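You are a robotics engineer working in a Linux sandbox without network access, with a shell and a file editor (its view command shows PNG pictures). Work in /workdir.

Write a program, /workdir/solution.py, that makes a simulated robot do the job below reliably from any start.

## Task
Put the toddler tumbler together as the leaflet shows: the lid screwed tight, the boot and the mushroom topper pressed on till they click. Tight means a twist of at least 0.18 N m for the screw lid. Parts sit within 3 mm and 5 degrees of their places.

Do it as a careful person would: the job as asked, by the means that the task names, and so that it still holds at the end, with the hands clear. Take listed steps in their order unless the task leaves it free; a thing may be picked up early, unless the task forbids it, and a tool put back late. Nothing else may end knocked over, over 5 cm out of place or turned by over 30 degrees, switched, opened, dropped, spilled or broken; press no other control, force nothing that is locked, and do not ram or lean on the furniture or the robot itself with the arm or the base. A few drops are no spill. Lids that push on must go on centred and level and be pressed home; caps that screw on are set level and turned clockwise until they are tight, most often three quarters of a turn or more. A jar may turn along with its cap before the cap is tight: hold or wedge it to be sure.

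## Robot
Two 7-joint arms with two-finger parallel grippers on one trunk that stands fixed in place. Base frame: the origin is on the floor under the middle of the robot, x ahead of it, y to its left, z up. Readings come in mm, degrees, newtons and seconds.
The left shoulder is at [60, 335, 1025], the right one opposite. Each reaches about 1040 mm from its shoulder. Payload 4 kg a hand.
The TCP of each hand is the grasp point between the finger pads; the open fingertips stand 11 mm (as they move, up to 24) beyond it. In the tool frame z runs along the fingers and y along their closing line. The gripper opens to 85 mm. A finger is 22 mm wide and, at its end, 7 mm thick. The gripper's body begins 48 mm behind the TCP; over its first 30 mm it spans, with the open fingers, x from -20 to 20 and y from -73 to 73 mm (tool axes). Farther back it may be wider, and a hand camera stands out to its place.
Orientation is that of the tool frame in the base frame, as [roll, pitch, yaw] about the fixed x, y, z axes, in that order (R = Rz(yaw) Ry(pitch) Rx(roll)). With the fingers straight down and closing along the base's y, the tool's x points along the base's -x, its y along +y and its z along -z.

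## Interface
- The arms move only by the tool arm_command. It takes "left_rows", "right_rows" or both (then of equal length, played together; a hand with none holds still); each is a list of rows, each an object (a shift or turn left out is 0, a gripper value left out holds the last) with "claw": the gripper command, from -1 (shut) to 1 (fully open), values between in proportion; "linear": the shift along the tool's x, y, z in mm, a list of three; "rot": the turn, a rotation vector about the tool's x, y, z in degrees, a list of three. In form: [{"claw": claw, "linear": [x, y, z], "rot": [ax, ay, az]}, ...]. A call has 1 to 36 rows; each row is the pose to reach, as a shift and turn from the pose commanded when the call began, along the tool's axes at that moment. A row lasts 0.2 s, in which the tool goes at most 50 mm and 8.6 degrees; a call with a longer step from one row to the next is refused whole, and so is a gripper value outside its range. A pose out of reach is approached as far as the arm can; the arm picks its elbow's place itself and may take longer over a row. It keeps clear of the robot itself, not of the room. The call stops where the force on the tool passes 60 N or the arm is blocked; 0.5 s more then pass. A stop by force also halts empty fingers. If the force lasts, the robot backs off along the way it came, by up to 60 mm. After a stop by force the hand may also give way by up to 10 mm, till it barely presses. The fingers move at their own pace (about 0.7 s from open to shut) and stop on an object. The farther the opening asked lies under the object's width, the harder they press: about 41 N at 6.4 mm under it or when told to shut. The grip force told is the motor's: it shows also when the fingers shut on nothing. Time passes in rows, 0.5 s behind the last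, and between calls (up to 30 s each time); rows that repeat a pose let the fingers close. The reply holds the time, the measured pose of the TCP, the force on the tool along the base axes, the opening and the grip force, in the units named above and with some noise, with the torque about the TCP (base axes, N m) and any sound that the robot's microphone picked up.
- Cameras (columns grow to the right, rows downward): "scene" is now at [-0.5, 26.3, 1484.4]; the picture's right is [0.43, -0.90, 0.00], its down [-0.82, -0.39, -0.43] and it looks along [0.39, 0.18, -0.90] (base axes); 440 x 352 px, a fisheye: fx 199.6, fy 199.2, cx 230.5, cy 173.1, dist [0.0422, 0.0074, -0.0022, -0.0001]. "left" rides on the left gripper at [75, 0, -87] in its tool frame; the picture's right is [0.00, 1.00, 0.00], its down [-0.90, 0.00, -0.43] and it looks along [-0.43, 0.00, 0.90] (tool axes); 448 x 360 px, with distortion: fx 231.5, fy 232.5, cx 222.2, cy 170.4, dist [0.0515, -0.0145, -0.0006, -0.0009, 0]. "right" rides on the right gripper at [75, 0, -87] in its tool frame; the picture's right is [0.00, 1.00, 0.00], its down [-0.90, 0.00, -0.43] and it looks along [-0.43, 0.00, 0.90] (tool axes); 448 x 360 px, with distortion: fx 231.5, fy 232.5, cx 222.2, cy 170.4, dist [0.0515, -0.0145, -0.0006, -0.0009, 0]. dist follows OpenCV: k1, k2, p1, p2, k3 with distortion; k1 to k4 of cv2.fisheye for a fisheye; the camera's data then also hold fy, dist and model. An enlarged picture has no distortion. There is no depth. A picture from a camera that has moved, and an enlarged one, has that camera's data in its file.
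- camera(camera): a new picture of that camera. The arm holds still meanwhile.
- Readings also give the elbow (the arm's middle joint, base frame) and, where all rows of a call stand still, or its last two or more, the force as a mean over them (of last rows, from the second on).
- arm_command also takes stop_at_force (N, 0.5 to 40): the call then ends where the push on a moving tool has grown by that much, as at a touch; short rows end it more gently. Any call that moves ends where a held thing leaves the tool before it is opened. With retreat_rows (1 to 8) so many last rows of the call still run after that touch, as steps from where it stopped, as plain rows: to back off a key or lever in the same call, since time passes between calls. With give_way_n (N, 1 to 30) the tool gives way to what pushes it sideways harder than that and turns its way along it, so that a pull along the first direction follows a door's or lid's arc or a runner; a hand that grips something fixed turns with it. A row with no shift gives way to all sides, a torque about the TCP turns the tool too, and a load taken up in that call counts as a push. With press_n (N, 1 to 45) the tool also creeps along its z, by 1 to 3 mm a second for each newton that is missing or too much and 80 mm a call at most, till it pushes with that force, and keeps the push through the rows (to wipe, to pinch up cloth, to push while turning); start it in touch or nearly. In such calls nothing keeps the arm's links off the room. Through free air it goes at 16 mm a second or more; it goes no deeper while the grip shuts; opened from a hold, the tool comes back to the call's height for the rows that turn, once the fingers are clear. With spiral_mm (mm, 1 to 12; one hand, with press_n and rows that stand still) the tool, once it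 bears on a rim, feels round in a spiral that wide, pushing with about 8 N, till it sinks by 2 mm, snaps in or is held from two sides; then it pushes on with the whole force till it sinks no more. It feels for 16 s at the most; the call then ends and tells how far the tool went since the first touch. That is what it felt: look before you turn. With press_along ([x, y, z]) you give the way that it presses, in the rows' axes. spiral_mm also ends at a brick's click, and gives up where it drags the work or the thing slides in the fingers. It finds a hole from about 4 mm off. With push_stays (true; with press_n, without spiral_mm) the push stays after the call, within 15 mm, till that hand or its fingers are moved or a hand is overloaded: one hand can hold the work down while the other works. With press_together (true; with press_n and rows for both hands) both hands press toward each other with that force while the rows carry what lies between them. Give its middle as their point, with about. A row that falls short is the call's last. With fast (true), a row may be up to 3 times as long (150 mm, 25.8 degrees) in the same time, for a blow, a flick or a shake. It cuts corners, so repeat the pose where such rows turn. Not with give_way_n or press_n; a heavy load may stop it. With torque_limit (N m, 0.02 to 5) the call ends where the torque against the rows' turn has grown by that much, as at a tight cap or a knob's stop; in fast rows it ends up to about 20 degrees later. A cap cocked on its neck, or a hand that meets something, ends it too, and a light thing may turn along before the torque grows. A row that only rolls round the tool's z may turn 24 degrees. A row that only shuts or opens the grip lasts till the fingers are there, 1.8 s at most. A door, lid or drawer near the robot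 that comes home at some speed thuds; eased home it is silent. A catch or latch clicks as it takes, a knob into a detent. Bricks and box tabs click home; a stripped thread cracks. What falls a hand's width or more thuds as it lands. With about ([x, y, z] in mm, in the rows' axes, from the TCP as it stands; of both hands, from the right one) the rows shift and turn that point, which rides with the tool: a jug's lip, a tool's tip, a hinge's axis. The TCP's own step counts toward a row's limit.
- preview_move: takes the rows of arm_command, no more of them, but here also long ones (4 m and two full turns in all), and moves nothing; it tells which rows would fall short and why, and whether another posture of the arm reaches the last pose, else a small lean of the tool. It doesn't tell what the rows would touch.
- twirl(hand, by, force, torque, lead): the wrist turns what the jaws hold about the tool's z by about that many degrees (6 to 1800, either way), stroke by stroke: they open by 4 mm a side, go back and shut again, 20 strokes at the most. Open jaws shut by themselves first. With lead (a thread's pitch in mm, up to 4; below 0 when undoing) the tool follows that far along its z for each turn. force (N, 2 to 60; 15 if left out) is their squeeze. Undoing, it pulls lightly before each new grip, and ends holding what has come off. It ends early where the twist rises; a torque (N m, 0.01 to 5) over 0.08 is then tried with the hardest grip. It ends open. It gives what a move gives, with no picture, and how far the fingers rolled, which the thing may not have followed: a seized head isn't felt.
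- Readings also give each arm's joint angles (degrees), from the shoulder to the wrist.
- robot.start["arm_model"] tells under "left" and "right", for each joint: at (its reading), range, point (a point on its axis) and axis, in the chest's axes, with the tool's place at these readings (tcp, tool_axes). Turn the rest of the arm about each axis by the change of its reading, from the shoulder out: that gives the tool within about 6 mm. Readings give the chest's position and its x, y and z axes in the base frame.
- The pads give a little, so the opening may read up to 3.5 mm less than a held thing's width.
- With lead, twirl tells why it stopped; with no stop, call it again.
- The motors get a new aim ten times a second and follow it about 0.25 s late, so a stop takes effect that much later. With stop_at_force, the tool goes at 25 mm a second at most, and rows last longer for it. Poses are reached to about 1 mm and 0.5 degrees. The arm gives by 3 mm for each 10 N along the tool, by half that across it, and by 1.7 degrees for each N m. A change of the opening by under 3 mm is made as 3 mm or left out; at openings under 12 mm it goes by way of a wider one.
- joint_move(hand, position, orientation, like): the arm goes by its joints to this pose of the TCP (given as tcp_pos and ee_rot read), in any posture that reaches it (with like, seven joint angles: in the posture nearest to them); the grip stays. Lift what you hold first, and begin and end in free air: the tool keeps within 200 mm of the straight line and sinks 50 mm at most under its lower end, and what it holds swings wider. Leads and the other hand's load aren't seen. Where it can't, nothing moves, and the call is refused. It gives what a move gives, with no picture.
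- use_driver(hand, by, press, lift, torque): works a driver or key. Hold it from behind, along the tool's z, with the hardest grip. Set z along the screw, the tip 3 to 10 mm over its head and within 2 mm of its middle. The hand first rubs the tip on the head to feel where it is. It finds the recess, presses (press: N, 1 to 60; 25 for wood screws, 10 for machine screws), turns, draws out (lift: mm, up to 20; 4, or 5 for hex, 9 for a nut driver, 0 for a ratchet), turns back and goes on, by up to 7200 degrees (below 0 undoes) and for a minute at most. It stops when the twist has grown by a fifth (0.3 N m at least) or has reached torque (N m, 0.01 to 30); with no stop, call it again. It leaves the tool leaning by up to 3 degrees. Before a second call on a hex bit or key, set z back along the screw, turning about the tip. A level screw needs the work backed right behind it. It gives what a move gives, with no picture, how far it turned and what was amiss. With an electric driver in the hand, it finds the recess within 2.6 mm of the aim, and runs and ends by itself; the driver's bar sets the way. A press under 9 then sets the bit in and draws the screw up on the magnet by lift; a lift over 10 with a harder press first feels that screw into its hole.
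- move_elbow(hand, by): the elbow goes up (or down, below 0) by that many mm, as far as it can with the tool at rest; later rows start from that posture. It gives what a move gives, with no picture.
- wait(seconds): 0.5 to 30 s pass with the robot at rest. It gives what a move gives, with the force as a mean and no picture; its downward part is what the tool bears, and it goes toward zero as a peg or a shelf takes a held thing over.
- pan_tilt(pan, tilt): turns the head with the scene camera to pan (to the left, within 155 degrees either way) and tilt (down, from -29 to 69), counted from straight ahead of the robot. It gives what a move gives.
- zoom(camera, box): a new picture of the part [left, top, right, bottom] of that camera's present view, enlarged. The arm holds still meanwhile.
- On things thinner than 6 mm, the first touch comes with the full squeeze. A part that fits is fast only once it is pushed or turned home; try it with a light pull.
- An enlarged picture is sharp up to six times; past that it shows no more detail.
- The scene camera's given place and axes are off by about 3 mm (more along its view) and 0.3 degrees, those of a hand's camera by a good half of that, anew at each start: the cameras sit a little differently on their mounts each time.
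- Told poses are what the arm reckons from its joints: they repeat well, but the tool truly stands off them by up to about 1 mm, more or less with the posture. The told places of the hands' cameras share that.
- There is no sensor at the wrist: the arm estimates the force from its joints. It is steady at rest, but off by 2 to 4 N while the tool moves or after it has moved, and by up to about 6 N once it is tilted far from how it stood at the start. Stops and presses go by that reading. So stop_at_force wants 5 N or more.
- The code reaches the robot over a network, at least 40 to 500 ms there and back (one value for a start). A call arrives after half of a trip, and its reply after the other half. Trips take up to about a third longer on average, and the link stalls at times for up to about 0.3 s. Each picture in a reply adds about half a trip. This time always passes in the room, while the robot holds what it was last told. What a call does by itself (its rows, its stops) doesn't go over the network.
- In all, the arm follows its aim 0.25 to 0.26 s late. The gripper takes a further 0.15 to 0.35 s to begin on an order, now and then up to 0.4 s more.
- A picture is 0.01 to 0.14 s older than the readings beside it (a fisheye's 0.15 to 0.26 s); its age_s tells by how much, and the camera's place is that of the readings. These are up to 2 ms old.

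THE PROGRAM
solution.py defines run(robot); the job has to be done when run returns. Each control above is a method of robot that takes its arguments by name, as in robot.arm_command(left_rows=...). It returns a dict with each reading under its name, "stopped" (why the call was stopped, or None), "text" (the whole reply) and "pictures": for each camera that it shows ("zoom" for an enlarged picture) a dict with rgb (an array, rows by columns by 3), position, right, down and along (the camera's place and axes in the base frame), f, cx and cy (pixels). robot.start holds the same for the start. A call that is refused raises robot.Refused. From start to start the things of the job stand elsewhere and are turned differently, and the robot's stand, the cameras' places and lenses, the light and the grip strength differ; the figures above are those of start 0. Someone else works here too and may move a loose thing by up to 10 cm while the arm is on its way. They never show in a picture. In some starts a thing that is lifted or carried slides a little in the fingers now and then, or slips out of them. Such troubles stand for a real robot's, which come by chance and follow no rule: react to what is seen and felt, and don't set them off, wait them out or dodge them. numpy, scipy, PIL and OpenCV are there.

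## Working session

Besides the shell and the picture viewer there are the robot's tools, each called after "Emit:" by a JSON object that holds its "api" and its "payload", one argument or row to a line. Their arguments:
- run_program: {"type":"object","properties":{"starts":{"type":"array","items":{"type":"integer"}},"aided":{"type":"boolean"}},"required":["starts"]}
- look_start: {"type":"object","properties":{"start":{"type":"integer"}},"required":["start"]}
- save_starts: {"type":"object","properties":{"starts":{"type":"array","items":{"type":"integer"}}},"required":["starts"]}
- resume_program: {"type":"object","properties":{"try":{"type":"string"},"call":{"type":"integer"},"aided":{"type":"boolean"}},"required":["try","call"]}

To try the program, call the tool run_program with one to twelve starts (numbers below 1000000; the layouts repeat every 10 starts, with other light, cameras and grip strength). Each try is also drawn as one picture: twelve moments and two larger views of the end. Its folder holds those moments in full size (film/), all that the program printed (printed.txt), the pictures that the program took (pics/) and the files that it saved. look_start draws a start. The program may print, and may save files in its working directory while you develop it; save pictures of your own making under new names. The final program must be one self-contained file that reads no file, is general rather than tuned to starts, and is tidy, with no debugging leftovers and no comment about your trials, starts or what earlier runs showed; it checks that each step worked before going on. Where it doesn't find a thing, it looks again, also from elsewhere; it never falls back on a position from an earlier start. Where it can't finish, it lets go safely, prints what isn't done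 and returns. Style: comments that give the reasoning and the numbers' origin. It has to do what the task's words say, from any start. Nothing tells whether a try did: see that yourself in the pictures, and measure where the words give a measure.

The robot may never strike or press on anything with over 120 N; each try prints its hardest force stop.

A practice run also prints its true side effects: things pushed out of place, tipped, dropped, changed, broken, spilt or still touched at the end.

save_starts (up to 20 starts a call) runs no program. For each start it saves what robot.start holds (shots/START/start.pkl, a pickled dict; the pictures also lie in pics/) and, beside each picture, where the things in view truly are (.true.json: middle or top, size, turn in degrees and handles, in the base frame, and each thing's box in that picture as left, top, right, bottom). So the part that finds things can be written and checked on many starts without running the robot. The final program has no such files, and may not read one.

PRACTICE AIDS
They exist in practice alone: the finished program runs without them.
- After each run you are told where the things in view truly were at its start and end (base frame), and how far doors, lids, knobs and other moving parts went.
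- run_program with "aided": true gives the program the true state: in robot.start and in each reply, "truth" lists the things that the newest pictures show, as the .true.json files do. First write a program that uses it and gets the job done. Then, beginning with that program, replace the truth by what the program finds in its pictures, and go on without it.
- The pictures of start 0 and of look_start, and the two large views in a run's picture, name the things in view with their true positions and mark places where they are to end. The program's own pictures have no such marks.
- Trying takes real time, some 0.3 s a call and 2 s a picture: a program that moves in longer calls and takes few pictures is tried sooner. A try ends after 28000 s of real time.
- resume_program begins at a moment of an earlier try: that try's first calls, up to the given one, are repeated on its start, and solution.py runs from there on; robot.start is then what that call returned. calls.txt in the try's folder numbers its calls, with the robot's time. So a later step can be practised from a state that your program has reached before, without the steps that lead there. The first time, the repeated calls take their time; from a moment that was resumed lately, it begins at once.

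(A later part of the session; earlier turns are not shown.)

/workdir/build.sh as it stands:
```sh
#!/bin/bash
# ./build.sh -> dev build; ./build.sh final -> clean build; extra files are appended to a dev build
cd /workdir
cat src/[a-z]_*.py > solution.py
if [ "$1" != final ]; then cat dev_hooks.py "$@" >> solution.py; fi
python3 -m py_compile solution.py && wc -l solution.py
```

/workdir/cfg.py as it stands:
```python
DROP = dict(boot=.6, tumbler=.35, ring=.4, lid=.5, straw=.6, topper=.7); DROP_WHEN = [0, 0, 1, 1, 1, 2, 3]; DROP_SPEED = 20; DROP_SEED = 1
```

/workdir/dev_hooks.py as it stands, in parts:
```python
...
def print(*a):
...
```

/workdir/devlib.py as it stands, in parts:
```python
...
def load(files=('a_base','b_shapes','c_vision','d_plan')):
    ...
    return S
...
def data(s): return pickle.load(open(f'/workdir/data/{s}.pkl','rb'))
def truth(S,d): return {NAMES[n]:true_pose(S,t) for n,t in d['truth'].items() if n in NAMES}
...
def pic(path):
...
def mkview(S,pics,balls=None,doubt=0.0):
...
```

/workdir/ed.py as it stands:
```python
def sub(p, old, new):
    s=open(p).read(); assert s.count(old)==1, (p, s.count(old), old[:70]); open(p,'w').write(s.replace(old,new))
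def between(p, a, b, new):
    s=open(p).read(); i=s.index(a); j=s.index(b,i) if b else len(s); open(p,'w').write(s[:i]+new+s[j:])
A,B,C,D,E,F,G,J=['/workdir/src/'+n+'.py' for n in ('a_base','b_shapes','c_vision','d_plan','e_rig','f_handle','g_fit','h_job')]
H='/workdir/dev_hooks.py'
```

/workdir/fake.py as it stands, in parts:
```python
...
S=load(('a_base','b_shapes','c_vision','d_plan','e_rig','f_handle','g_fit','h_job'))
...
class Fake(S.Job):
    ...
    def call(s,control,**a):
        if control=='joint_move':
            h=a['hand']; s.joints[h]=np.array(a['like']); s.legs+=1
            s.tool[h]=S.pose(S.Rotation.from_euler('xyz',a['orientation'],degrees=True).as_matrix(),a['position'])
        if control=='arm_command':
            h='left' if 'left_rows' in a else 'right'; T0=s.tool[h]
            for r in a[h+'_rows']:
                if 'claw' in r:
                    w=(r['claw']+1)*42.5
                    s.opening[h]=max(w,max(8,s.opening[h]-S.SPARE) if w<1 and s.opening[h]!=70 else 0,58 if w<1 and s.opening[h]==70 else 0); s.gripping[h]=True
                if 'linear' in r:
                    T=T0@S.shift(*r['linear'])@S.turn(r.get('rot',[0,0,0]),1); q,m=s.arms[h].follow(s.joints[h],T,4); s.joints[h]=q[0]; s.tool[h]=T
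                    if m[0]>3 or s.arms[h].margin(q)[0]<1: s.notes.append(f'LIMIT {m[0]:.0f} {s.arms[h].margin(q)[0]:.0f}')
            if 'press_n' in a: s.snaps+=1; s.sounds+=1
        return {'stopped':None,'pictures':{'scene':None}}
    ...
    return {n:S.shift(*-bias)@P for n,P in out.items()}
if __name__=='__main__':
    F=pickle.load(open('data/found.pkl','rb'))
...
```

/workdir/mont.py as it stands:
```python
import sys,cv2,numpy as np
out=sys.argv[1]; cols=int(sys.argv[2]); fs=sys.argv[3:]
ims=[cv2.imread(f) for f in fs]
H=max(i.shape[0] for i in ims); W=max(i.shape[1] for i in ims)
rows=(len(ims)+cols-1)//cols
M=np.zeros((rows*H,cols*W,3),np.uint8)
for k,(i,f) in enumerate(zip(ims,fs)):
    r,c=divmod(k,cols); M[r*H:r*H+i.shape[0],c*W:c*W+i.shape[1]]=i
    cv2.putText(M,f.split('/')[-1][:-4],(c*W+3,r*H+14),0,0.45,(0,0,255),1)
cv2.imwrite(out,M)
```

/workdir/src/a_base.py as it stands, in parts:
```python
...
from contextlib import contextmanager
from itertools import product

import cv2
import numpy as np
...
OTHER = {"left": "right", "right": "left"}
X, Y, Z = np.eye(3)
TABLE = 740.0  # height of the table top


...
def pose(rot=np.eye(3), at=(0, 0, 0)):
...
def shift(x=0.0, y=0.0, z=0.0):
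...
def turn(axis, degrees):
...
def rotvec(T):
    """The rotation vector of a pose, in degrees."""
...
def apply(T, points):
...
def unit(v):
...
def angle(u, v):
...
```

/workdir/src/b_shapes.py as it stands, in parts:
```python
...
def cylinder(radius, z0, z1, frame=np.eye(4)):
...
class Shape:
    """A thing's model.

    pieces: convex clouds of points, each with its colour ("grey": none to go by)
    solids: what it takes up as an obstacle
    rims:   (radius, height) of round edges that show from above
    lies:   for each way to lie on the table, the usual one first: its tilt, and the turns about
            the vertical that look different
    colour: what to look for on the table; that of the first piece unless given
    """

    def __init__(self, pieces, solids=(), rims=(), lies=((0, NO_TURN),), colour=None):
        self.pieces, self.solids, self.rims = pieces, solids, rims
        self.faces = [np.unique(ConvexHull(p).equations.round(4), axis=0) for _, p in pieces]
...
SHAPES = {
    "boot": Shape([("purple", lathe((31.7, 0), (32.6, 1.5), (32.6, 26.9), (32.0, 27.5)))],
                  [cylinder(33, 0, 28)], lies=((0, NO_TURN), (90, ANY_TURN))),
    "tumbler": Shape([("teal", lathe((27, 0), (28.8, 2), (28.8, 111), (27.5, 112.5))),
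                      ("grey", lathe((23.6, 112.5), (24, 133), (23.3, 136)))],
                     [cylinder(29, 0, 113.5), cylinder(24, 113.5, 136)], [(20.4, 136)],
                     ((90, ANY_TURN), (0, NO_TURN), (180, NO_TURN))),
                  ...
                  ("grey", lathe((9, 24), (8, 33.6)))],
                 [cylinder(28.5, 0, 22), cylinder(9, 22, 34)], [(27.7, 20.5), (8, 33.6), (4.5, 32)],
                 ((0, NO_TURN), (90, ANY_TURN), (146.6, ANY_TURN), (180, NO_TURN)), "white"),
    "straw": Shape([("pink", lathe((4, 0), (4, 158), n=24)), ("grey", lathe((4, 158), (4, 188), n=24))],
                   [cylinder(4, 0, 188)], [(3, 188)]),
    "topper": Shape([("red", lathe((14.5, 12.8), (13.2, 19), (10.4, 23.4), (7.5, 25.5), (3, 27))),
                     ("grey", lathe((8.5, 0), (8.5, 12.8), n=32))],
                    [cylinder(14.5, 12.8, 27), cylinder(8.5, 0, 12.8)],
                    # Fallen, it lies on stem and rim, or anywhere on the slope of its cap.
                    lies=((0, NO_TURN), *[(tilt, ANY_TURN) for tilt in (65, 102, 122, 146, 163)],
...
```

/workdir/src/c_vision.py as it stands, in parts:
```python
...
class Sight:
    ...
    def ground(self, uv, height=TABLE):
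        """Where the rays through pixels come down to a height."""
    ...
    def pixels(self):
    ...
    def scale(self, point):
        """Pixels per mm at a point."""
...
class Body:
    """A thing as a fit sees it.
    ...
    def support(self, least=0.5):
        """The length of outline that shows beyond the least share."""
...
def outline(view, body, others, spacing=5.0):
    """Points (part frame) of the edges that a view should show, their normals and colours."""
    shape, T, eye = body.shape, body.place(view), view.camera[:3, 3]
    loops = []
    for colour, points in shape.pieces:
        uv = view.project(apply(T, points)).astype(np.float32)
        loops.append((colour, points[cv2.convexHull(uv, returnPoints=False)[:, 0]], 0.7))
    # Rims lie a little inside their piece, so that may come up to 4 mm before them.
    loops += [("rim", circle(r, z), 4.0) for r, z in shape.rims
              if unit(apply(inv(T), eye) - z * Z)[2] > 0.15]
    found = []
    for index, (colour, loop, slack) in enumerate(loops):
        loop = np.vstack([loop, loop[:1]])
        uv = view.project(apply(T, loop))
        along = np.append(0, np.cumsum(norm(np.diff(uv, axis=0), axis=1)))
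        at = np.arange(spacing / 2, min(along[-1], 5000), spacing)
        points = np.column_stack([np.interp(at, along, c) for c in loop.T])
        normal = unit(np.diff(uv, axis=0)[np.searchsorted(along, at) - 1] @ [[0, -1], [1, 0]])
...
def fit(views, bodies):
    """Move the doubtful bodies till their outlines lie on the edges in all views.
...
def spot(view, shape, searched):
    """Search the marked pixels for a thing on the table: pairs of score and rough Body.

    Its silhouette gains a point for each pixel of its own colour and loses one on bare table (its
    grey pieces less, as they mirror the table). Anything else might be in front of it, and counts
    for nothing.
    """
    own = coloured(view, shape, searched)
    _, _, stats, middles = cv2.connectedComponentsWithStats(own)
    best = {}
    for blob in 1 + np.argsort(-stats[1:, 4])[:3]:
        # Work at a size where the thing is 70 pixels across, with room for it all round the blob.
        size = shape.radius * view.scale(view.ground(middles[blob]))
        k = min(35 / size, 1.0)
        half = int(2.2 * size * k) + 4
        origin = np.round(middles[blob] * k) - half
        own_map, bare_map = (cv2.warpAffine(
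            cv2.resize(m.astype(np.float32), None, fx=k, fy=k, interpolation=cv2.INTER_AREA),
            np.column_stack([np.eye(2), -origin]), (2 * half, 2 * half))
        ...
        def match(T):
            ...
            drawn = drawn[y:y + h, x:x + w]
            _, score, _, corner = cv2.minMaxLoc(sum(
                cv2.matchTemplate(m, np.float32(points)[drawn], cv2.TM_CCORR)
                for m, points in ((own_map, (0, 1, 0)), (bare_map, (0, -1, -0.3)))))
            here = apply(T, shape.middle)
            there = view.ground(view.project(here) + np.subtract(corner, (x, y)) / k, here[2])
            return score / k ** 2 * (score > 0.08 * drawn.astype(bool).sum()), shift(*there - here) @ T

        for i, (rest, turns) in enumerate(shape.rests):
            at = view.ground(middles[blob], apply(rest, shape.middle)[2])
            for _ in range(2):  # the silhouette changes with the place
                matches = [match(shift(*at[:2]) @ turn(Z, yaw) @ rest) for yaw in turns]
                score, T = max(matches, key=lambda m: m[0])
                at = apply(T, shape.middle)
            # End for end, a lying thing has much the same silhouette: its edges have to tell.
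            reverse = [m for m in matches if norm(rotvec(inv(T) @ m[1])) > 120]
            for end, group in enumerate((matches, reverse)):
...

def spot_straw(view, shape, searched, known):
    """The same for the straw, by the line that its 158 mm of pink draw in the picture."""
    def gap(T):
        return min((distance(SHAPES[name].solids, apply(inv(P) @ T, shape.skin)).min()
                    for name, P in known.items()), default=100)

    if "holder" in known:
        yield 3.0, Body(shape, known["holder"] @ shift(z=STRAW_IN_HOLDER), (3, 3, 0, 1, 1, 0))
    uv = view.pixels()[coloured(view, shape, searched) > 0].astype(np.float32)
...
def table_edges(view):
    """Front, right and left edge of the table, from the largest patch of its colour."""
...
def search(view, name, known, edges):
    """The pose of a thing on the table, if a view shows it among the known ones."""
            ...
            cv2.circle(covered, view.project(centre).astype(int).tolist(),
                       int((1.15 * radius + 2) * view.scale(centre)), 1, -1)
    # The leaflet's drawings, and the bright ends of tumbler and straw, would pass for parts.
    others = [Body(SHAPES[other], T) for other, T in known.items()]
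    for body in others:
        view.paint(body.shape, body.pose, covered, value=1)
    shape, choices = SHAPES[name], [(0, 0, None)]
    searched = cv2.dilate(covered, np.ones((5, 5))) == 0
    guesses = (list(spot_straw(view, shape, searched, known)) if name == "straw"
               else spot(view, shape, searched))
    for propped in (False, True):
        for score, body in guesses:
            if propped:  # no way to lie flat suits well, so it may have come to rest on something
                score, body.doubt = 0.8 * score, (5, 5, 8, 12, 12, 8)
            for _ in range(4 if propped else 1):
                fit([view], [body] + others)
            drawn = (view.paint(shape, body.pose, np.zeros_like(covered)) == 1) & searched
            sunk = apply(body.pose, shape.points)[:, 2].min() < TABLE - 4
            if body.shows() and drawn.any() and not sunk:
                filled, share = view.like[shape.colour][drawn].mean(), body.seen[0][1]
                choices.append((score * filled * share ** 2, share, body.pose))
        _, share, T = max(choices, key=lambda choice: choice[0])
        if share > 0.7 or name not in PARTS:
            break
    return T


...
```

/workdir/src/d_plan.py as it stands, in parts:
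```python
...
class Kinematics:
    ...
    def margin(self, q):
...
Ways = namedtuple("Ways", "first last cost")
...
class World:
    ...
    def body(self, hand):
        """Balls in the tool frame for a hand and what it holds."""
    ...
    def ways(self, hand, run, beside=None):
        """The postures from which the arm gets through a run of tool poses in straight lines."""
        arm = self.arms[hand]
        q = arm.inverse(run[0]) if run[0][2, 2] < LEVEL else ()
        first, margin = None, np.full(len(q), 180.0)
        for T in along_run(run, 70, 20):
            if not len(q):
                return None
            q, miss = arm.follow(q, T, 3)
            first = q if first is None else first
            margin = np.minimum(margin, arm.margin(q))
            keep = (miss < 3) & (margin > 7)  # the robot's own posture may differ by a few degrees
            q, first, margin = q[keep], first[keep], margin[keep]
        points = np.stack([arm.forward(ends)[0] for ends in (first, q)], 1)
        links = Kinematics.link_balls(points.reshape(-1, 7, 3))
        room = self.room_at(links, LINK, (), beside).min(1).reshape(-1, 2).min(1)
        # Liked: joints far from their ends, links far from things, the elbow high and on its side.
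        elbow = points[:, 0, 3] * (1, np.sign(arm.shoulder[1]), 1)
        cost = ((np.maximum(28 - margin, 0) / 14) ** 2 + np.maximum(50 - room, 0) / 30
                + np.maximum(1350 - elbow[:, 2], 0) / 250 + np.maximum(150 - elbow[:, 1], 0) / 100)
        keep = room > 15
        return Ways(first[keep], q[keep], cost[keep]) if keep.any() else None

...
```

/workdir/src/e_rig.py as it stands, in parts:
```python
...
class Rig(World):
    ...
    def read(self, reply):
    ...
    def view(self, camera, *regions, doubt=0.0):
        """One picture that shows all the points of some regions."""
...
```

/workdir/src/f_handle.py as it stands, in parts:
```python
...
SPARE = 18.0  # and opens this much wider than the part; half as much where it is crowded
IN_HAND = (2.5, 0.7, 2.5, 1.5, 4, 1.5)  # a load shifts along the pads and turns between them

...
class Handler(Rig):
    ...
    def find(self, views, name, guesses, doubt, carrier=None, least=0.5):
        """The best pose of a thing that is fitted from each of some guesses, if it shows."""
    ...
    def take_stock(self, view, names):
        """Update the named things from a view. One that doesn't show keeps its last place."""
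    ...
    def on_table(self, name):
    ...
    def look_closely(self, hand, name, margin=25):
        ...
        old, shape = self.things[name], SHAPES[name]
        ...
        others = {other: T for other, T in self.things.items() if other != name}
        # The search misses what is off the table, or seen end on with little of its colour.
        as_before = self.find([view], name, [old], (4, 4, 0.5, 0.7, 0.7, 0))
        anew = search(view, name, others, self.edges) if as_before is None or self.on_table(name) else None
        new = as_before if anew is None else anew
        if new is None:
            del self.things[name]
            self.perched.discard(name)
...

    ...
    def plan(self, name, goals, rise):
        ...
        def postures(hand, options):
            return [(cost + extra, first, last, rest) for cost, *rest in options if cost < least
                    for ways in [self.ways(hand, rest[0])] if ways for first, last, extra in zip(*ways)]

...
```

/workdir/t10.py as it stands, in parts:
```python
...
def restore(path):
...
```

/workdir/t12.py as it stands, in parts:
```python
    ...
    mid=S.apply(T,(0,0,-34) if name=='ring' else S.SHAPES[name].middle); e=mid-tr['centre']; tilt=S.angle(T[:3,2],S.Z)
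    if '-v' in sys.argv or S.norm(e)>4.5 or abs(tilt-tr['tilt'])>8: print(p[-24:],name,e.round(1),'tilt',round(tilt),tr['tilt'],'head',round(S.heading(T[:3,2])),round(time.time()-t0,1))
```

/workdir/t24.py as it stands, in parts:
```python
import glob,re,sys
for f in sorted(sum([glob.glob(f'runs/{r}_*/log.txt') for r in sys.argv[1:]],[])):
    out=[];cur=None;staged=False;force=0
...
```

```bash
cd /workdir && grep -E "v[123] tumb|plan (left|right)" runs/031_start23/log.txt | head -5 | cut -c1-170; python3 t25.py runs/031_start23/v001_look.pkl runs/032_start37/v001_look.pkl; python3 mont.py m.png 3 runs/031_start23/v001_look.jpg runs/031_start23/v002*.jpg runs/032_start37/v001_look.jpg
```

```text
    plan left tool z [ 0.35  0.44 -0.83] in part: z [ 0.37 -0.83 -0.42] x [ 0.17 -0.39  0.91] at [-2.4   5.39 82.75] lift 45.0 open 76.0 q [30. 50.  0. 81. 44. 53. 24.]
    v1 tumbler mid [680.51 224.66 768.8 ] tilt 90.0 moved [0. 0. 0.] rot [0. 0. 0.] seen [[0, 0]] TRUE [680.0, 225.0, 769.0] tilt 90 yaw -87.0
    v2 tumbler mid [679.82 224.48 769.47] tilt 89.9 moved [-0.69 -0.18  0.67] rot [-0.09 -0.09  0.26] seen [[300.43, 0.79]] TRUE [680.0, 225.0, 769.0] tilt 90 yaw -87.0
    v3 tumbler mid [573.87  45.98 876.53] tilt 0.3 moved [-1.    0.37  0.46] rot [-0.3   0.06  0.02] seen [[287.87, 0.64], [192.23, 0.95]] TRUE [573.0, 46.0, 877.0] tilt 
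    plan left tool z [ 0.45  0.01 -0.89] in part: z [-0.   -0.64 -0.77] x [ 1. -0. -0.] at [-43.5    9.31  11.09] lift 45.0 open 26.2 q [10. 41. -0. 93. 14. 21. 67.]
23/v001_look.pkl tumbler [680.0, 225.0, 769.0] 90
   9806.96 [681. 251. 766.] tilt 88 93 [[359.1, 0.63]] 
   6940.63 [681. 251. 766.] tilt 88 93 [[364.03, 0.63]] 
37/v001_look.pkl tumbler [746.0, 90.0, 769.0] 90
   13420.81 [755. 113. 769.] tilt 90 68 [[245.52, 0.9]] *
   12694.59 [744.  87. 769.] tilt 90 -112 [[300.38, 0.88]] 
   4790.42 [743.  82. 808.] tilt 0 152 [[311.26, 0.28]] 
   7422.24 [737.  74. 808.] tilt 180 30 [[239.81, 0.2]] 
```

View /workdir/m.png

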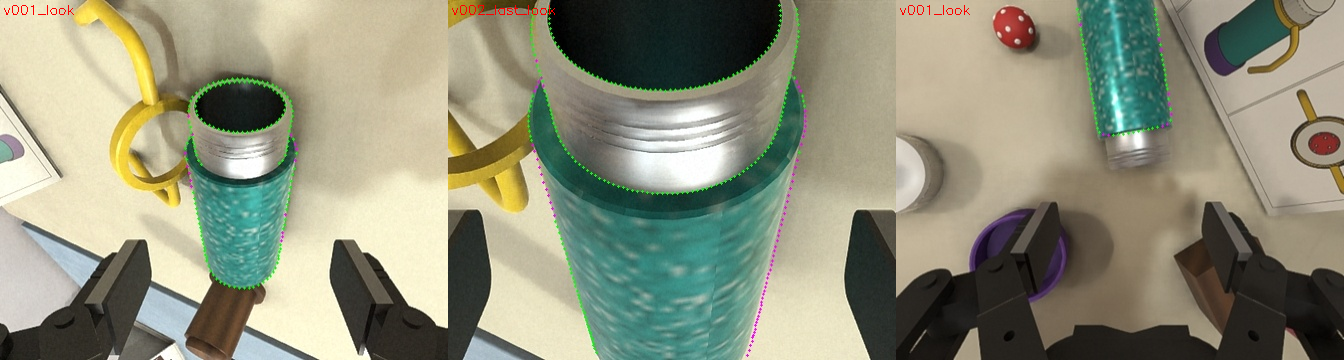

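```bash
cd /workdir && python3 - <<'EOF'
from ed import *
sub(C,'''    best = {}
    for blob''','''    found = [[] for _ in shape.rests]
    for blob''')
between(C,'        for i, (rest, turns) in enumerate(shape.rests):','def spot_straw','''        for (rest, turns), so_far in zip(shape.rests, found):
            at = view.ground(middles[blob], apply(rest, shape.middle)[2])
            for _ in range(2):  # the silhouette changes with the place
                matches = [match(shift(*at[:2]) @ turn(Z, yaw) @ rest) for yaw in turns]
                at = apply(max(matches, key=first)[1], shape.middle)
            so_far += matches
    top = max((score for matches in found for score, _ in matches), default=0)
    for i, matches in enumerate(found if top else ()):
        # End for end, a lying thing has much the same silhouette: its edges have to tell.
        best = max(matches, key=first)
        reverse = [m for m in matches if norm(rotvec(inv(best[1]) @ m[1])) > 120]
        for score, T in (best, max(reverse, key=first, default=(0, None))):
            if score > top / 2:
                # The coarser the picture, the more speaks for the usual way to lie.
                yield (score * (1 if i else 1.1 + 0.4 / view.scale(T[:3, 3])),
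                       Body(shape, T, (4, 4, 0, 0, 0, 6 * (len(shape.rests[i][1]) > 1))))


''')
sub(C,'''    guesses = (list(spot_straw(view, shape, searched, known)) if name == "straw"
               else spot(view, shape, searched))
''','''    guesses = list(spot_straw(view, shape, searched, known) if name == "straw"
                   else spot(view, shape, searched))
''')
sub(C,'''                filled, share = view.like[shape.colour][drawn].mean(), body.seen[0][1]
                choices.append((score * filled * share ** 2, share, body.pose))
        _, share, T = max(choices, key=lambda choice: choice[0])
''','''                filled = view.like[shape.colour][drawn].mean()
                choices.append((score * filled * body.support(0.4), body.seen[0][1], body.pose))
        _, share, T = max(choices, key=first)
''')
sub(A,'''from itertools import product
''','''from itertools import product
from operator import itemgetter
''')
sub(A,'''X, Y, Z = np.eye(3)
''','''X, Y, Z = np.eye(3)
first = itemgetter(0)  # choices are kept as tuples that begin with their cost or score
''')
between(F,'        # The search misses what is off the table','        if new is None:','''        # The search misses what is off the table, or seen end on with little of its colour.
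        new = self.find([view], name, [old], CLOSE_UP)
        anew = search(view, name, others, self.edges) if new is None or self.on_table(name) else None
        if anew is not None:
            new = anew if new is None else self.find([view], name, [new, anew], CLOSE_UP)
''')
sub(F,'''IN_HAND = (''','''CLOSE_UP = (3, 3, 0.3, 0.3, 0.3, 0)  # how far off a part may be for a close look to find it again
IN_HAND = (''')
import re
for p in (D,E,F,G,J):
    s=open(p).read()
    if p==D: s=s.replace('first, margin = None,','start, margin = None,').replace('first = q if first is None else first','start = q if start is None else start').replace('q, first, margin = q[keep], first[keep], margin[keep]','q, start, margin = q[keep], start[keep], margin[keep]').replace('for ends in (first, q)]','for ends in (start, q)]').replace('Ways(first[keep],','Ways(start[keep],')
    if p==F: s=s.replace('''[(cost + extra, first, last, rest) for cost, *rest in options if cost < least
                    for ways in [self.ways(hand, rest[0])] if ways for first, last, extra in zip(*ways)]''','''[(cost + extra, start, end, rest) for cost, *rest in options if cost < least
                    for ways in [self.ways(hand, rest[0])] if ways for start, end, extra in zip(*ways)]''')
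    s=re.sub(r'key=lambda (\w+): \1\[0\]','key=first',s); open(p,'w').write(s)
EOF
grep -n "first" src/[d-h]*.py | grep -v "key=first\|#\|ways.first\|firsts" ; sed -i "s/'head',round/'head',round/" t12.py
(python3 t12.py 'runs/02[89]_*/v???_look.pkl' > /tmp/a.txt 2>&1 &  python3 t12.py 'runs/03[12]_*/v???_look.pkl' 2>&1 | grep -v start33 | cut -c1-120 | head -20; wait; cat /tmp/a.txt | cut -c1-120 | head); cat t9.py | head -30
```

```text
src/d_plan.py:93:Ways = namedtuple("Ways", "first last cost")
src/f_handle.py:409:        """The loose parts round one, nearest first, if it could be had without them."""
32_start30/v021_look.pkl lid [ 8.1  1.8 -0.2] tilt 0 180 head -156 1.1
32_start32/v030_look.pkl straw [ -4.7   3.5 -13.6] tilt 81 72 head 77 0.2
32_start32/v031_look.pkl straw [  0.7   4.5 -28. ] tilt 90 72 head 74 0.3
32_start37/v020_look.pkl lid [-4.7 -6.7 -0.2] tilt 0 180 head 76 1.0
32_start37/v021_look.pkl lid [-3.4 -8.1 -0.2] tilt 0 180 head 82 1.1
32_start37/v040_look.pkl straw [-53.6 -34.7  60.2] tilt 49 90 head -63 1.5
29_start29/v003_look.pkl tumbler [ 3.9  3.  -0.2] tilt 90 90 head 10 0.1
29_start29/v015_look.pkl lid [-0.3 -4.8 -0.2] tilt 0 0 head -108 0.2
29_start29/v027_look.pkl straw [-5.3 -2.5 -0. ] tilt 1 0 head -166 0.1
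from devlib import *
S=load()
print(np.round(S.table_edges(mkview(S,[pic(f'runs/016_start5/pics/0{n}_zoom') for n in (13,14,15)]))))
for s in STARTS:
    d=data(s); print(s,np.round(S.table_edges(mkview(S,d['tiles']))),end='; ')
```

```bash
cd /workdir && python3 t25.py runs/032_start30/v021_look.pkl runs/032_start37/v020_look.pkl; python3 mont.py m.png 2 runs/032_start30/v021_look.jpg runs/032_start37/v020_look.jpg
```

```text
30/v021_look.pkl lid [705.0, 187.0, 757.0] 180
   13549.23 [713. 188. 758.] tilt 2 -100 [[470.28, 0.66]] 
   10523.04 [695. 176. 766.] tilt 83 -129 [[415.99, 0.48]] 
   10103.75 [703. 185. 767.] tilt 90 33 [[177.83, 0.73]] 
   10476.45 [709. 185. 751.] tilt 163 -61 [[183.63, 0.75]] 
   9987.56 [711. 192. 748.] tilt 146 69 [[185.82, 0.8]] 
   10882.75 [705. 186. 757.] tilt 180 -70 [[184.14, 0.99]] 
37/v020_look.pkl lid [556.0, 81.0, 757.0] 180
   9375.39 [554.  75. 760.] tilt 6 -52 [[460.81, 0.68]] 
   6596.52 [560.  88. 766.] tilt 89 43 [[389.32, 0.56]] 
   6461.34 [556.  83. 767.] tilt 93 -125 [[176.5, 0.62]] 
   7071.79 [555.  82. 764.] tilt 148 68 [[184.0, 0.64]] 
   6253.25 [549.  77. 748.] tilt 151 -174 [[185.38, 0.73]] 
   6379.68 [554.  81. 756.] tilt 180 -173 [[184.66, 1.0]] 
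```

View /workdir/m.png

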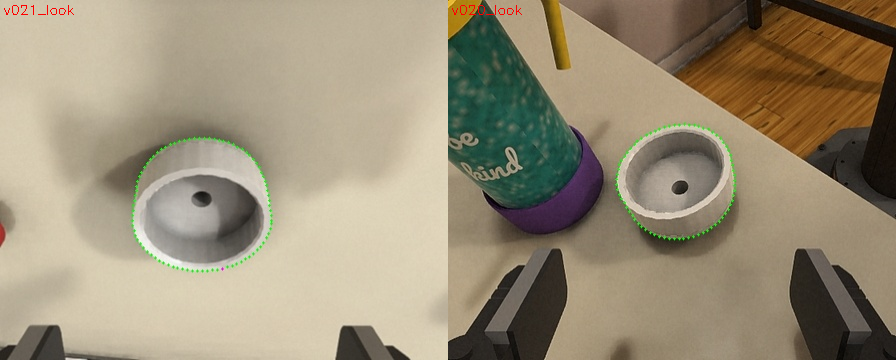

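```bash
cd /workdir && python3 - <<'EOF'
from ed import *
sub(B,'rims:   (radius, height) of round edges that show from above','rims:   (radius, height, side) of round edges that show from above (1) or below (-1)')
sub(B,'[(20.4, 136)]','[(20.4, 136, 1)]')
sub(B,'''[cylinder(28.5, 0, 22), cylinder(9, 22, 34)], [(27.7, 20.5), (8, 33.6), (4.5, 32)],
''','''[cylinder(28.5, 0, 22), cylinder(9, 22, 34)],
                 [(27.7, 20.5, 1), (8, 33.6, 1), (4.5, 32, 1), (28.5, 0, -1), (24.5, 0, -1)],
''')
sub(B,'[(3, 188)]','[(3, 188, 1)]')
sub(B,'''[cylinder(14.5, 12.8, 27), cylinder(8.5, 0, 12.8)],
''','''[cylinder(14.5, 12.8, 27), cylinder(8.5, 0, 12.8)], [(8.5, 0, -1), (4.2, 0, -1)],
''')
sub(C,'''for r, z in shape.rims
              if unit(apply(inv(T), eye) - z * Z)[2] > 0.15]''','''for r, z, side in shape.rims
              if side * unit(apply(inv(T), eye) - z * Z)[2] > 0.15]''')
sub(C,'''                filled = view.like[shape.colour][drawn].mean()
                choices.append((score * filled * body.support(0.4), body.seen[0][1], body.pose))
''','''                filled, (length, share) = view.like[shape.colour][drawn].mean(), body.seen[0]
                choices.append((score * filled * length * share ** 4, share, body.pose))
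''')
EOF
python3 t25.py runs/032_start30/v021_look.pkl runs/032_start32/v043_look.pkl | grep '\*'
(python3 t12.py 'runs/02[89]_*/v???_look.pkl' 'runs/030_start3[125]/v???_look.pkl' > /tmp/a.txt 2>&1 &  python3 t12.py 'runs/03[12]_*/v???_look.pkl' 2>&1 | grep -v start33 | cut -c1-120 | head -20; wait; cat /tmp/a.txt | cut -c1-120 | head -20); cat t4.py | head -30
```

```text
   10882.75 [705. 186. 757.] tilt 180 -80 [[476.66, 0.92]] *
   2085.87 [ 802. -101.  753.] tilt 180 -118 [[199.06, 0.75]] *
32_start32/v030_look.pkl straw [ -4.7   3.5 -13.6] tilt 81 72 head 77 0.2
32_start32/v031_look.pkl straw [  0.7   4.5 -28. ] tilt 90 72 head 74 0.4
32_start37/v040_look.pkl straw [-53.6 -34.7  60.2] tilt 49 90 head -63 1.7
29_start29/v003_look.pkl tumbler [ 3.9  3.  -0.2] tilt 90 90 head 10 0.2
29_start29/v015_look.pkl lid [-0.3 -4.8 -0.2] tilt 0 0 head -108 0.3
29_start29/v027_look.pkl straw [-5.3 -2.5 -0. ] tilt 1 0 head -166 0.1
30_start31/v043_look.pkl straw NONE 90
30_start31/v050_look.pkl straw [-112.  -111.    54.2] tilt 55 90 head -109 0.9
30_start32/v026_look.pkl straw NONE 90
from t3 import *
ims=[]; res={}
for s in STARTS:
    d=data(s); T=truth(S,d); t0=time.time()
    v=S.mosaic(d['tiles'],doubt=0)
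    e=S.table_edges(v)
    F=S.search(v,['leaflet','stand','holder','tumbler','boot','ring','topper'],{},e)
    if 'holder' in F: F['straw']=F['holder']@S.shift(z=6)
    F.update(S.search(v,['lid'],F,e)); res[s]=F
    line=[]
    for n in S.SHAPES:
        if n not in F: line.append(n+' MISSING'); continue
        if n=='straw' or n not in T: continue
        m=S.SHAPES[n].middle*(n!='leaflet')+(np.array([0,0,-34])-S.SHAPES[n].middle)*(n=='ring')
        x=S.apply(F[n],m)-S.apply(T[n],m)
        line.append(f"{n[:4]} {x[0]:3.0f} {x[1]:3.0f} a{S.angle(F[n][:3,2],T[n][:3,2]):.0f}"+(f" y{S.rotvec(F[n]@S.inv(T[n]))[2]:.0f}" if n=='leaflet' else ''))
    print(s,np.round(e),' | '.join(line),round(time.time()-t0,1))
    ims.append(draw(v,[S.Body(S.SHAPES[n],P,1) for n,P in F.items()])[:350,:800])
pickle.dump(res,open('data/found.pkl','wb'))
mont(ims[:8],2,'/tmp/m1.png')
```

```bash
cd /workdir && cat > t27.py <<'EOF'
"""head survey offline, on the first three head pictures of runs"""
from fake import *
import re
def tiles(run,k=0):
    out=[]
    for f in sorted(glob.glob(run+'/pics/*_zoom.json')):
        if json.load(open(f))['position'][2]>1400: out.append(f[:-5])
    return [pic(f) for f in out[3*k:3*k+3]] if k>=0 else [pic(f) for f in out[-3:]]
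if __name__=='__main__':
  for run in sorted(sum([glob.glob(f'runs/{r}_*') for r in sys.argv[1:]],[])):
    st=int(run.split('start')[1])%10; d=data(st); T=truth(S,d); j=Fake(d['start'],{})
    v=mkview(S,tiles(run)); j.edges=S.table_edges(v); j.take_stock(v,S.FIXTURES+S.PARTS); bad=[]
    for n in S.FIXTURES+S.PARTS:
        if n not in j.things: bad.append(n+' MISSING'); continue
        if n in T and n not in('leaflet','stand'):
            m=S.SHAPES[n].middle; e=S.norm(S.apply(j.things[n],m)-S.apply(T[n],m)); a=S.angle(j.things[n][:3,2],T[n][:3,2])
            if e>9 or a>10: bad.append(f'{n} e{e:.0f} a{a:.0f}')
    print(run[5:].replace('_start','/'),*bad,end=' ; ')
EOF
python3 t27.py 029 030 > /tmp/a.txt & python3 t27.py 031 032; wait; cat /tmp/a.txt; python3 - <<'EOF'
import sys; sys.argv=['x']
from t27 import *
from t10 import restore
j=restore(sorted(glob.glob('runs/032_start33/state_*.pkl'),key=lambda p:int(p.split('_')[-1][:-4]))[-1]); j.things.pop('straw',None)
j.take_stock(mkview(S,tiles('runs/032_start33',-1)),S.FIXTURES+S.PARTS); T=j.things['straw']; print('\nstraw',S.apply(T,94*S.Z),T[:3,2])
EOF
```

```text
031/20 ; 031/21 ring e5 a134 topper e1 a65 ; 031/22 ; 031/23 ring e6 a134 ; 031/24 ; 031/25 ; 031/26 ring e11 a134 lid e9 a0 ; 031/27 holder e14 a0 boot e22 a90 tumbler e12 a0 ring e14 a134 lid e12 a0 straw e14 a0 topper e13 a65 ; 031/28 ; 031/29 ring e4 a134 topper e1 a65 ; 032/30 ; 032/31 ring e13 a134 topper e7 a65 ; 032/32 ; 032/33 tumbler e10 a0 ring e13 a134 lid e10 a0 topper e9 a0 ; 032/34 ; 032/35 ; 032/36 ring e2 a134 ; 032/37 holder e12 a0 boot e29 a92 tumbler e12 a0 ring e5 a134 lid e9 a0 straw e12 a0 topper e10 a0 ; 029/20 ; 029/21 ring e5 a134 topper e1 a65 ; 029/22 ; 029/23 ring e6 a134 ; 029/24 ; 029/25 ; 029/26 ring e11 a134 lid e9 a0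 ; 029/27 holder e14 a0 boot e21 a87 tumbler e12 a0 ring e14 a134 lid e12 a0 straw e14 a0 topper e13 a65 ; 029/28 ; 029/29 ring e4 a134 topper e1 a65 ; 030/30 ; 030/31 ring e13 a134 topper e7 a65 ; 030/32 ; 030/33 tumbler e10 a0 ring e13 a134 lid e10 a0 ; 030/35 ; 030/37 holder e12 a0 boot e10 a0 tumbler e12 a0 ring e6 a134 lid e9 a0 straw e13 a0 topper e10 a0 ; 
straw [618.81 -70.77 790.  ] [-0.42  0.91  0.  ]
```

```bash
cd /workdir && python3 - <<'EOF'
from ed import *
sub(C,'(1 if i else 1.1 + 0.4 / view.scale(T[:3, 3])),','(1 if i else 1 + 1.2 / view.scale(T[:3, 3]) ** 2),')
s=open('t27.py').read().replace("if e>9 or a>10:","if e>16 or (a>10 and abs(a-134)>5):"); open('t27.py','w').write(s)
EOF
python3 t27.py 029 030 > /tmp/a.txt & python3 t27.py 031 032; wait; cat /tmp/a.txt; echo; python3 - <<'EOF'
import sys; sys.argv=['x']
from t27 import *
for run in ('runs/031_start27','runs/031_start21'):
  v=mkview(S,tiles(run)); print(v.scale(np.array([650,0,750])))
  for name in ('boot','topper'):
    G=list(S.spot(v,S.SHAPES[name],S.norm(v.ground(v.pixels())[...,:2]-truth(S,data(int(run[-1])))[name][:2,3],axis=2)<80))
    for sc,B in G: S.fit([v],[B]); print(name,round(sc),round(S.angle(B.pose[:3,2],S.Z)),np.round(B.seen,2).tolist(),end='; ')
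    print()
EOF
```

```text
031/20 ; 031/21 topper e1 a65 ; 031/22 ; 031/23 ; 031/24 ; 031/25 ; 031/26 ; 031/27 ; 031/28 ; 031/29 ; 032/30 ; 032/31 ; 032/32 ; 032/33 ; 032/34 ; 032/35 ; 032/36 ; 032/37 ; 029/20 ; 029/21 ; 029/22 ; 029/23 ; 029/24 ; 029/25 ; 029/26 ; 029/27 ; 029/28 ; 029/29 ; 030/30 ; 030/31 ; 030/32 ; 030/33 ; 030/35 ; 030/37 ; 
0.7836105193841935
boot 6749 0 [[217.26, 0.54]]; boot 2270 90 [[211.68, 0.6]]; boot 2269 90 [[211.64, 0.66]]; 
topper 805 0 [[118.41, 0.67]]; topper 261 65 [[111.96, 0.82]]; topper 199 65 [[111.53, 0.53]]; topper 241 102 [[111.86, 0.53]]; topper 199 122 [[118.33, 0.44]]; topper 148 146 [[157.86, 0.38]]; 
0.7839560243935426
boot 7113 0 [[215.8, 0.94]]; boot 2482 90 [[210.3, 0.69]]; boot 2476 90 [[210.4, 0.72]]; 
topper 916 0 [[108.53, 0.72]]; topper 333 65 [[108.7, 0.94]]; topper 237 65 [[114.24, 0.53]]; topper 280 102 [[108.5, 0.61]]; topper 220 122 [[114.29, 0.53]]; topper 184 146 [[156.79, 0.54]]; 
```

```bash
cd /workdir && python3 t12.py 'runs/03[12]_*/v???_look.pkl' 2>&1 | grep -v start33 | cut -c1-100 | head; ./build.sh cfg.py dev_drop.py
```

```text
32_start32/v030_look.pkl straw [ -4.7   3.5 -13.6] tilt 81 72 head 77 0.2
32_start32/v031_look.pkl straw [  0.7   4.5 -28. ] tilt 90 72 head 74 0.2
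32_start37/v001_look.pkl tumbler [ 8.5 23.2 -0.2] tilt 90 90 head 68 0.1
32_start37/v040_look.pkl straw [-53.6 -34.7  60.2] tilt 49 90 head -63 1.4
2278 solution.py
```

Emit:
{"api": "run_program", "payload": {
  "starts": [33,37,12,14,15,18,19,16],
  "aided": true
}}

```text
start 33: the program ran to its end; ended at 831 s after 413 calls; force stops 0; side effects: none; picture: runs/033_start33/film.png
truly, at the start (base frame, mm): silicone boot middle [572.0, 46.0, 754.0], turned -37.0 degrees; handle ring middle [764.0, 201.0, 757.0], turned 91.0 degrees; drinking straw middle [602.0, -64.0, 840.0], turned -53.0 degrees; toddler tumbler middle [680.0, 225.0, 769.0], turned -87.0 degrees; screw lid middle [806.0, 25.0, 757.0], turned -90.0 degrees; mushroom topper middle [695.0, 58.0, 753.0], turned 120.0 degrees; straw holder middle [601.0, -64.0, 763.0], turned -53.0 degrees
truly, at the end (base frame, mm): silicone boot middle [565.0, 181.0, 754.0], turned -103.0 degrees; handle ring middle [565.0, 181.0, 826.0], turned -20.0 degrees; drinking straw middle [602.0, -64.0, 840.0], turned -53.0 degrees; toddler tumbler middle [565.0, 181.0, 812.0], turned -143.0 degrees; screw lid middle [565.0, 181.0, 887.0], turned -102.0 degrees; mushroom topper middle [695.0, 58.0, 753.0], turned 116.0 degrees
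Setback: the tumbler slipped out of the fingers.
Setback: the tumbler slipped out of the fingers.
Setback: the tumbler couldn't be taken as it lay.
Setback: the ring slipped out of the fingers.
Setback: the ring is no longer where it was.
Setback: the tumbler isn't where it was.
Setback: the tumbler isn't where it was.
Setback: the tumbler isn't where it was.
Setback: the tumbler isn't where it was.
Setback: the tumbler isn't where it was.
Setback: the tumbler isn't where it was.
Setback: the tumbler isn't where it was.
Setback: the tumbler isn't where it was.
Setback: the tumbler isn't where it was.
Setback: the tumbler isn't where it was.
Setback: the tumbler isn't where it was.
Setback: the tumbler isn't where it was.
Not done: lid, straw, topper.

start 37: the program ran to its end; ended at 652 s after 375 calls; force stops 0; side effects: none; picture: runs/033_start37/film.png
truly, at the start (base frame, mm): silicone boot middle [606.0, 10.0, 754.0], turned 113.0 degrees; handle ring middle [590.0, 311.0, 757.0], turned -146.0 degrees; drinking straw middle [734.0, -103.0, 840.0], turned -94.0 degrees; toddler tumbler middle [727.0, 29.0, 769.0], turned -121.0 degrees; screw lid middle [562.0, 109.0, 757.0], turned 93.0 degrees; mushroom topper middle [690.0, 159.0, 753.0], turned -47.0 degrees; straw holder middle [734.0, -102.0, 763.0], turned -94.0 degrees; wooden stand middle [690.0, 420.0, 784.0], turned -90.0 degrees; leaflet middle [911.0, 114.0, 873.0], turned -92.0 degrees
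truly, at the end (base frame, mm): silicone boot middle [609.0, 9.0, 754.0], turned 113.0 degrees; handle ring middle [609.0, 9.0, 826.0], turned 158.0 degrees; drinking straw middle [608.0, 9.0, 842.0], turned -55.0 degrees; toddler tumbler middle [609.0, 9.0, 812.0], turned -122.0 degrees; screw lid middle [609.0, 9.0, 881.0], turned 78.0 degrees; mushroom topper middle [609.0, 9.0, 938.0], turned -114.0 degrees
Setback: the ring has shifted in the fingers.
Setback: the straw slipped out of the fingers.
Setback: the topper slipped out of the fingers.
Setback: the topper couldn't be taken as it lay.
The tumbler is put together.

start 12: the program ran to its end; ended at 891 s after 447 calls; force stops 0; side effects: none; picture: runs/033_start12/film.png
truly, at the start (base frame, mm): silicone boot middle [565.0, 39.0, 754.0], turned 55.0 degrees; handle ring middle [781.0, 54.0, 757.0], turned 80.0 degrees; drinking straw middle [631.0, -103.0, 840.0], turned -113.0 degrees; toddler tumbler middle [692.0, 209.0, 769.0], turned 174.0 degrees; screw lid middle [714.0, -191.0, 757.0], turned -82.0 degrees; mushroom topper middle [716.0, -107.0, 753.0], turned 72.0 degrees; straw holder middle [631.0, -103.0, 763.0], turned -113.0 degrees
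truly, at the end (base frame, mm): silicone boot middle [566.0, 38.0, 754.0], turned 55.0 degrees; handle ring middle [566.0, 38.0, 826.0], turned 17.0 degrees; drinking straw middle [565.0, 38.0, 842.0], turned -111.0 degrees; toddler tumbler middle [566.0, 38.0, 812.0], turned 109.0 degrees; screw lid middle [566.0, 38.0, 881.0], turned -132.0 degrees; mushroom topper middle [650.0, 202.0, 753.0], turned 0.0 degrees
Setback: the ring slipped out of the fingers.
Setback: the lid slipped out of the fingers.
Setback: the lid slipped out of the fingers.
Setback: the topper slipped out of the fingers.
Setback: neither hand can get at the topper.
Setback: neither hand can get at the topper.
Setback: neither hand can get at the topper.
Setback: neither hand can get at the topper.
Setback: neither hand can get at the topper.
Setback: neither hand can get at the topper.
Setback: neither hand can get at the topper.
Setback: neither hand can get at the topper.
Setback: neither hand can get at the topper.
Setback: neither hand can get at the topper.
Setback: the topper couldn't be taken as it lay.
Not done: topper.

start 14: the program ran to its end; ended at 627 s after 338 calls; force stops 0; side effects: none; picture: runs/033_start14/film.png
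truly, at the start (base frame, mm): silicone boot middle [643.0, 6.0, 754.0], turned 7.0 degrees; handle ring middle [597.0, 313.0, 757.0], turned 111.0 degrees; drinking straw middle [715.0, -118.0, 840.0], turned -60.0 degrees; toddler tumbler middle [612.0, 161.0, 769.0], turned -64.0 degrees; screw lid middle [617.0, -146.0, 757.0], turned -109.0 degrees; mushroom topper middle [754.0, 27.0, 753.0], turned 85.0 degrees; straw holder middle [715.0, -118.0, 763.0], turned -60.0 degrees; wooden stand middle [586.0, 308.0, 784.0], turned -117.0 degrees
truly, at the end (base frame, mm): silicone boot middle [599.0, 2.0, 754.0], turned 15.0 degrees; handle ring middle [599.0, 2.0, 826.0], turned 1.0 degrees; drinking straw middle [599.0, 1.0, 842.0], turned -37.0 degrees; toddler tumbler middle [599.0, 2.0, 812.0], turned -125.0 degrees; screw lid middle [599.0, 2.0, 881.0], turned -128.0 degrees; mushroom topper middle [599.0, 2.0, 938.0], turned -123.0 degrees; wooden stand middle [585.0, 307.0, 784.0], turned -117.0 degrees
Setback: the boot slipped out of the fingers.
Setback: the lid slipped out of the fingers.
Setback: the topper slipped out of the fingers.
The tumbler is put together.

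start 15: the program ran to its end; ended at 914 s after 474 calls; force stops 0; side effects: none; picture: runs/033_start15/film.png
truly, at the start (base frame, mm): silicone boot middle [593.0, -51.0, 754.0], turned -89.0 degrees; handle ring middle [555.0, 283.0, 757.0], turned -146.0 degrees; drinking straw middle [700.0, -189.0, 840.0], turned -83.0 degrees; toddler tumbler middle [709.0, 286.0, 769.0], turned 76.0 degrees; screw lid middle [646.0, 60.0, 757.0], turned 110.0 degrees; mushroom topper middle [750.0, 53.0, 753.0], turned 45.0 degrees; straw holder middle [700.0, -189.0, 763.0], turned -83.0 degrees; wooden stand middle [690.0, 420.0, 784.0], turned -90.0 degrees
truly, at the end (base frame, mm): silicone boot middle [594.0, -50.0, 754.0], turned -93.0 degrees; handle ring middle [594.0, -50.0, 826.0], turned 11.0 degrees; drinking straw middle [594.0, -50.0, 842.0], turned -83.0 degrees; toddler tumbler middle [594.0, -50.0, 812.0], turned 105.0 degrees; screw lid middle [594.0, -50.0, 881.0], turned -132.0 degrees; mushroom topper middle [594.0, -51.0, 938.0], turned -132.0 degrees
Setback: the lid slipped out of the fingers.
Setback: the lid slipped out of the fingers.
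Setback: the lid couldn't be taken as it lay.
Setback: the topper was moved at the last moment.
Setback: the topper slipped out of the fingers.
Setback: the topper slipped out of the fingers.
Setback: the topper couldn't be taken as it lay.
Setback: the topper slipped out of the fingers.
Setback: the topper couldn't be taken as it lay.
The tumbler is put together.

start 18: the program ran to its end; ended at 905 s after 402 calls; force stops 0; side effects: none; picture: runs/033_start18/film.png
truly, at the start (base frame, mm): silicone boot middle [623.0, 10.0, 754.0], turned 119.0 degrees; handle ring middle [555.0, 270.0, 757.0], turned -155.0 degrees; drinking straw middle [714.0, -169.0, 840.0], turned -94.0 degrees; toddler tumbler middle [745.0, 294.0, 769.0], turned 15.0 degrees; screw lid middle [709.0, 119.0, 757.0], turned 141.0 degrees; mushroom topper middle [816.0, 201.0, 753.0], turned 23.0 degrees; straw holder middle [714.0, -169.0, 763.0], turned -94.0 degrees
truly, at the end (base frame, mm): silicone boot middle [625.0, 10.0, 754.0], turned 120.0 degrees; handle ring middle [619.0, 47.0, 822.0], turned 103.0 degrees; drinking straw middle [714.0, -169.0, 840.0], turned -94.0 degrees; toddler tumbler middle [625.0, 10.0, 812.0], turned 115.0 degrees; screw lid middle [709.0, 119.0, 757.0], turned 141.0 degrees; mushroom topper middle [816.0, 201.0, 753.0], turned 23.0 degrees
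Setback: the tumbler slipped out of the fingers.
Setback: the tumbler couldn't be taken as it lay.
Setback: the ring slipped out of the fingers.
Setback: the ring is no longer where it was.
Setback: the ring isn't on the cup.
Setback: the ring is no longer where it was.
Setback: the ring isn't on the cup.
Setback: the ring is no longer where it was.
Setback: the ring is no longer where it was.
Setback: the ring is no longer where it was.
Setback: the ring isn't on the cup.
Setback: the ring isn't on the cup.
Setback: the ring is no longer where it was.
Setback: the ring is no longer where it was.
Not done: ring, lid, straw, topper.

start 19: the program ran to its end; ended at 773 s after 432 calls; force stops 0; side effects: none; picture: runs/033_start19/film.png
truly, at the start (base frame, mm): silicone boot middle [624.0, 2.0, 754.0], turned 113.0 degrees; handle ring middle [609.0, 245.0, 757.0], turned 128.0 degrees; drinking straw middle [724.0, -126.0, 840.0], turned -117.0 degrees; toddler tumbler middle [764.0, 0.0, 769.0], turned -42.0 degrees; screw lid middle [580.0, -160.0, 757.0], turned -13.0 degrees; mushroom topper middle [632.0, 125.0, 753.0], turned 124.0 degrees; wooden stand middle [690.0, 420.0, 784.0], turned -90.0 degrees; straw holder middle [724.0, -125.0, 763.0], turned -117.0 degrees
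truly, at the end (base frame, mm): silicone boot middle [623.0, 0.0, 754.0], turned 107.0 degrees; handle ring middle [623.0, 0.0, 826.0], turned -26.0 degrees; drinking straw middle [624.0, 0.0, 842.0], turned -111.0 degrees; toddler tumbler middle [623.0, 0.0, 812.0], turned 64.0 degrees; screw lid middle [623.0, 0.0, 881.0], turned -14.0 degrees; mushroom topper middle [624.0, 0.0, 938.0], turned -166.0 degrees
Setback: the tumbler slipped out of the fingers.
Setback: the tumbler couldn't be taken as it lay.
Setback: the tumbler has shifted in the fingers.
Setback: the lid slipped out of the fingers.
Setback: the topper slipped out of the fingers.
Setback: the topper couldn't be taken as it lay.
The tumbler is put together.

start 16: the program ran to its end; ended at 569 s after 302 calls; force stops 0; side effects: none; picture: runs/033_start16/film.png
truly, at the start (base frame, mm): silicone boot middle [600.0, 43.0, 754.0], turned 97.0 degrees; handle ring middle [646.0, 340.0, 757.0], turned -169.0 degrees; drinking straw middle [626.0, -154.0, 840.0], turned -89.0 degrees; toddler tumbler middle [688.0, -56.0, 769.0], turned 4.0 degrees; screw lid middle [838.0, 174.0, 757.0], turned 3.0 degrees; mushroom topper middle [680.0, 222.0, 753.0], turned -131.0 degrees; wooden stand middle [596.0, 434.0, 784.0], turned -113.0 degrees; straw holder middle [626.0, -154.0, 763.0], turned -89.0 degrees
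truly, at the end (base frame, mm): silicone boot middle [601.0, 42.0, 754.0], turned 97.0 degrees; handle ring middle [600.0, 42.0, 826.0], turned 161.0 degrees; drinking straw middle [601.0, 42.0, 842.0], turned -79.0 degrees; toddler tumbler middle [601.0, 42.0, 812.0], turned -134.0 degrees; screw lid middle [601.0, 42.0, 881.0], turned -32.0 degrees; mushroom topper middle [601.0, 42.0, 937.0], turned -161.0 degrees; wooden stand middle [596.0, 434.0, 784.0], turned -113.0 degrees
Setback: the ring slipped out of the fingers.
The tumbler is put together.
```

```bash
cd /workdir && d=runs/033_start33; sed -n '/>screw/,$p' $d/log.txt | grep -E "tumbler mid|joint" | cut -c1-190 | head -8; ls $d/*recentre.jpg | tail -12 | xargs -n1 basename | tr '\n' ' '; f=($(ls $d/*recentre.jpg | tail -12)); python3 mont.py m.png 3 ${f[0]} ${f[3]} ${f[8]}
```

```text
      #241 458.3 joint r dev3  p[576.0, -488.6, 1015.1] F[0.9, 1.3, 0.9] T-0.13/0.0 op75.6/0.1 
      #242 461.8 joint r dev0  p[715.0, -215.2, 994.6] F[0.2, 0.4, 2.3] T-0.21/0.03 op75.6/0.0 
      #243 465.0 joint r dev2  p[536.4, 103.8, 1012.9] F[1.5, 0.9, 3.2] T-0.06/0.03 op75.6/0.0 
      #244 467.2 joint r dev2  p[537.2, 103.6, 826.9] F[0.7, 3.2, 4.3] T-0.23/0.03 op75.6/0.0 
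    v31 tumbler mid [564.9  182.46 812.58] tilt 0.0 moved [ 0.61  1.62 -0.  ] rot [-0. -0.  0.] seen [[153.99, 0.48]] TRUE [565.0, 181.0, 812.0] tilt 0 yaw -143.0
      #246 470.4 joint r dev2  p[566.1, 81.6, 1013.7] F[-0.2, 2.3, 2.4] T-0.42/0.03 op75.6/0.1 
      #247 474.5 joint r dev1  p[636.9, -379.7, 1004.0] F[0.3, 1.7, 1.6] T-0.29/0.02 op75.6/0.0 
      #248 478.6 joint r dev3  p[329.9, -479.6, 1080.1] F[0.0, 1.6, 1.7] T-0.05/0.01 op75.6/0.0 
v031_recentre.jpg v033_recentre.jpg v035_recentre.jpg v037_recentre.jpg v039_recentre.jpg v041_recentre.jpg v043_recentre.jpg v045_recentre.jpg v047_recentre.jpg v049_recentre.jpg v051_recentre.jpg v053_recentre.jpg 
```

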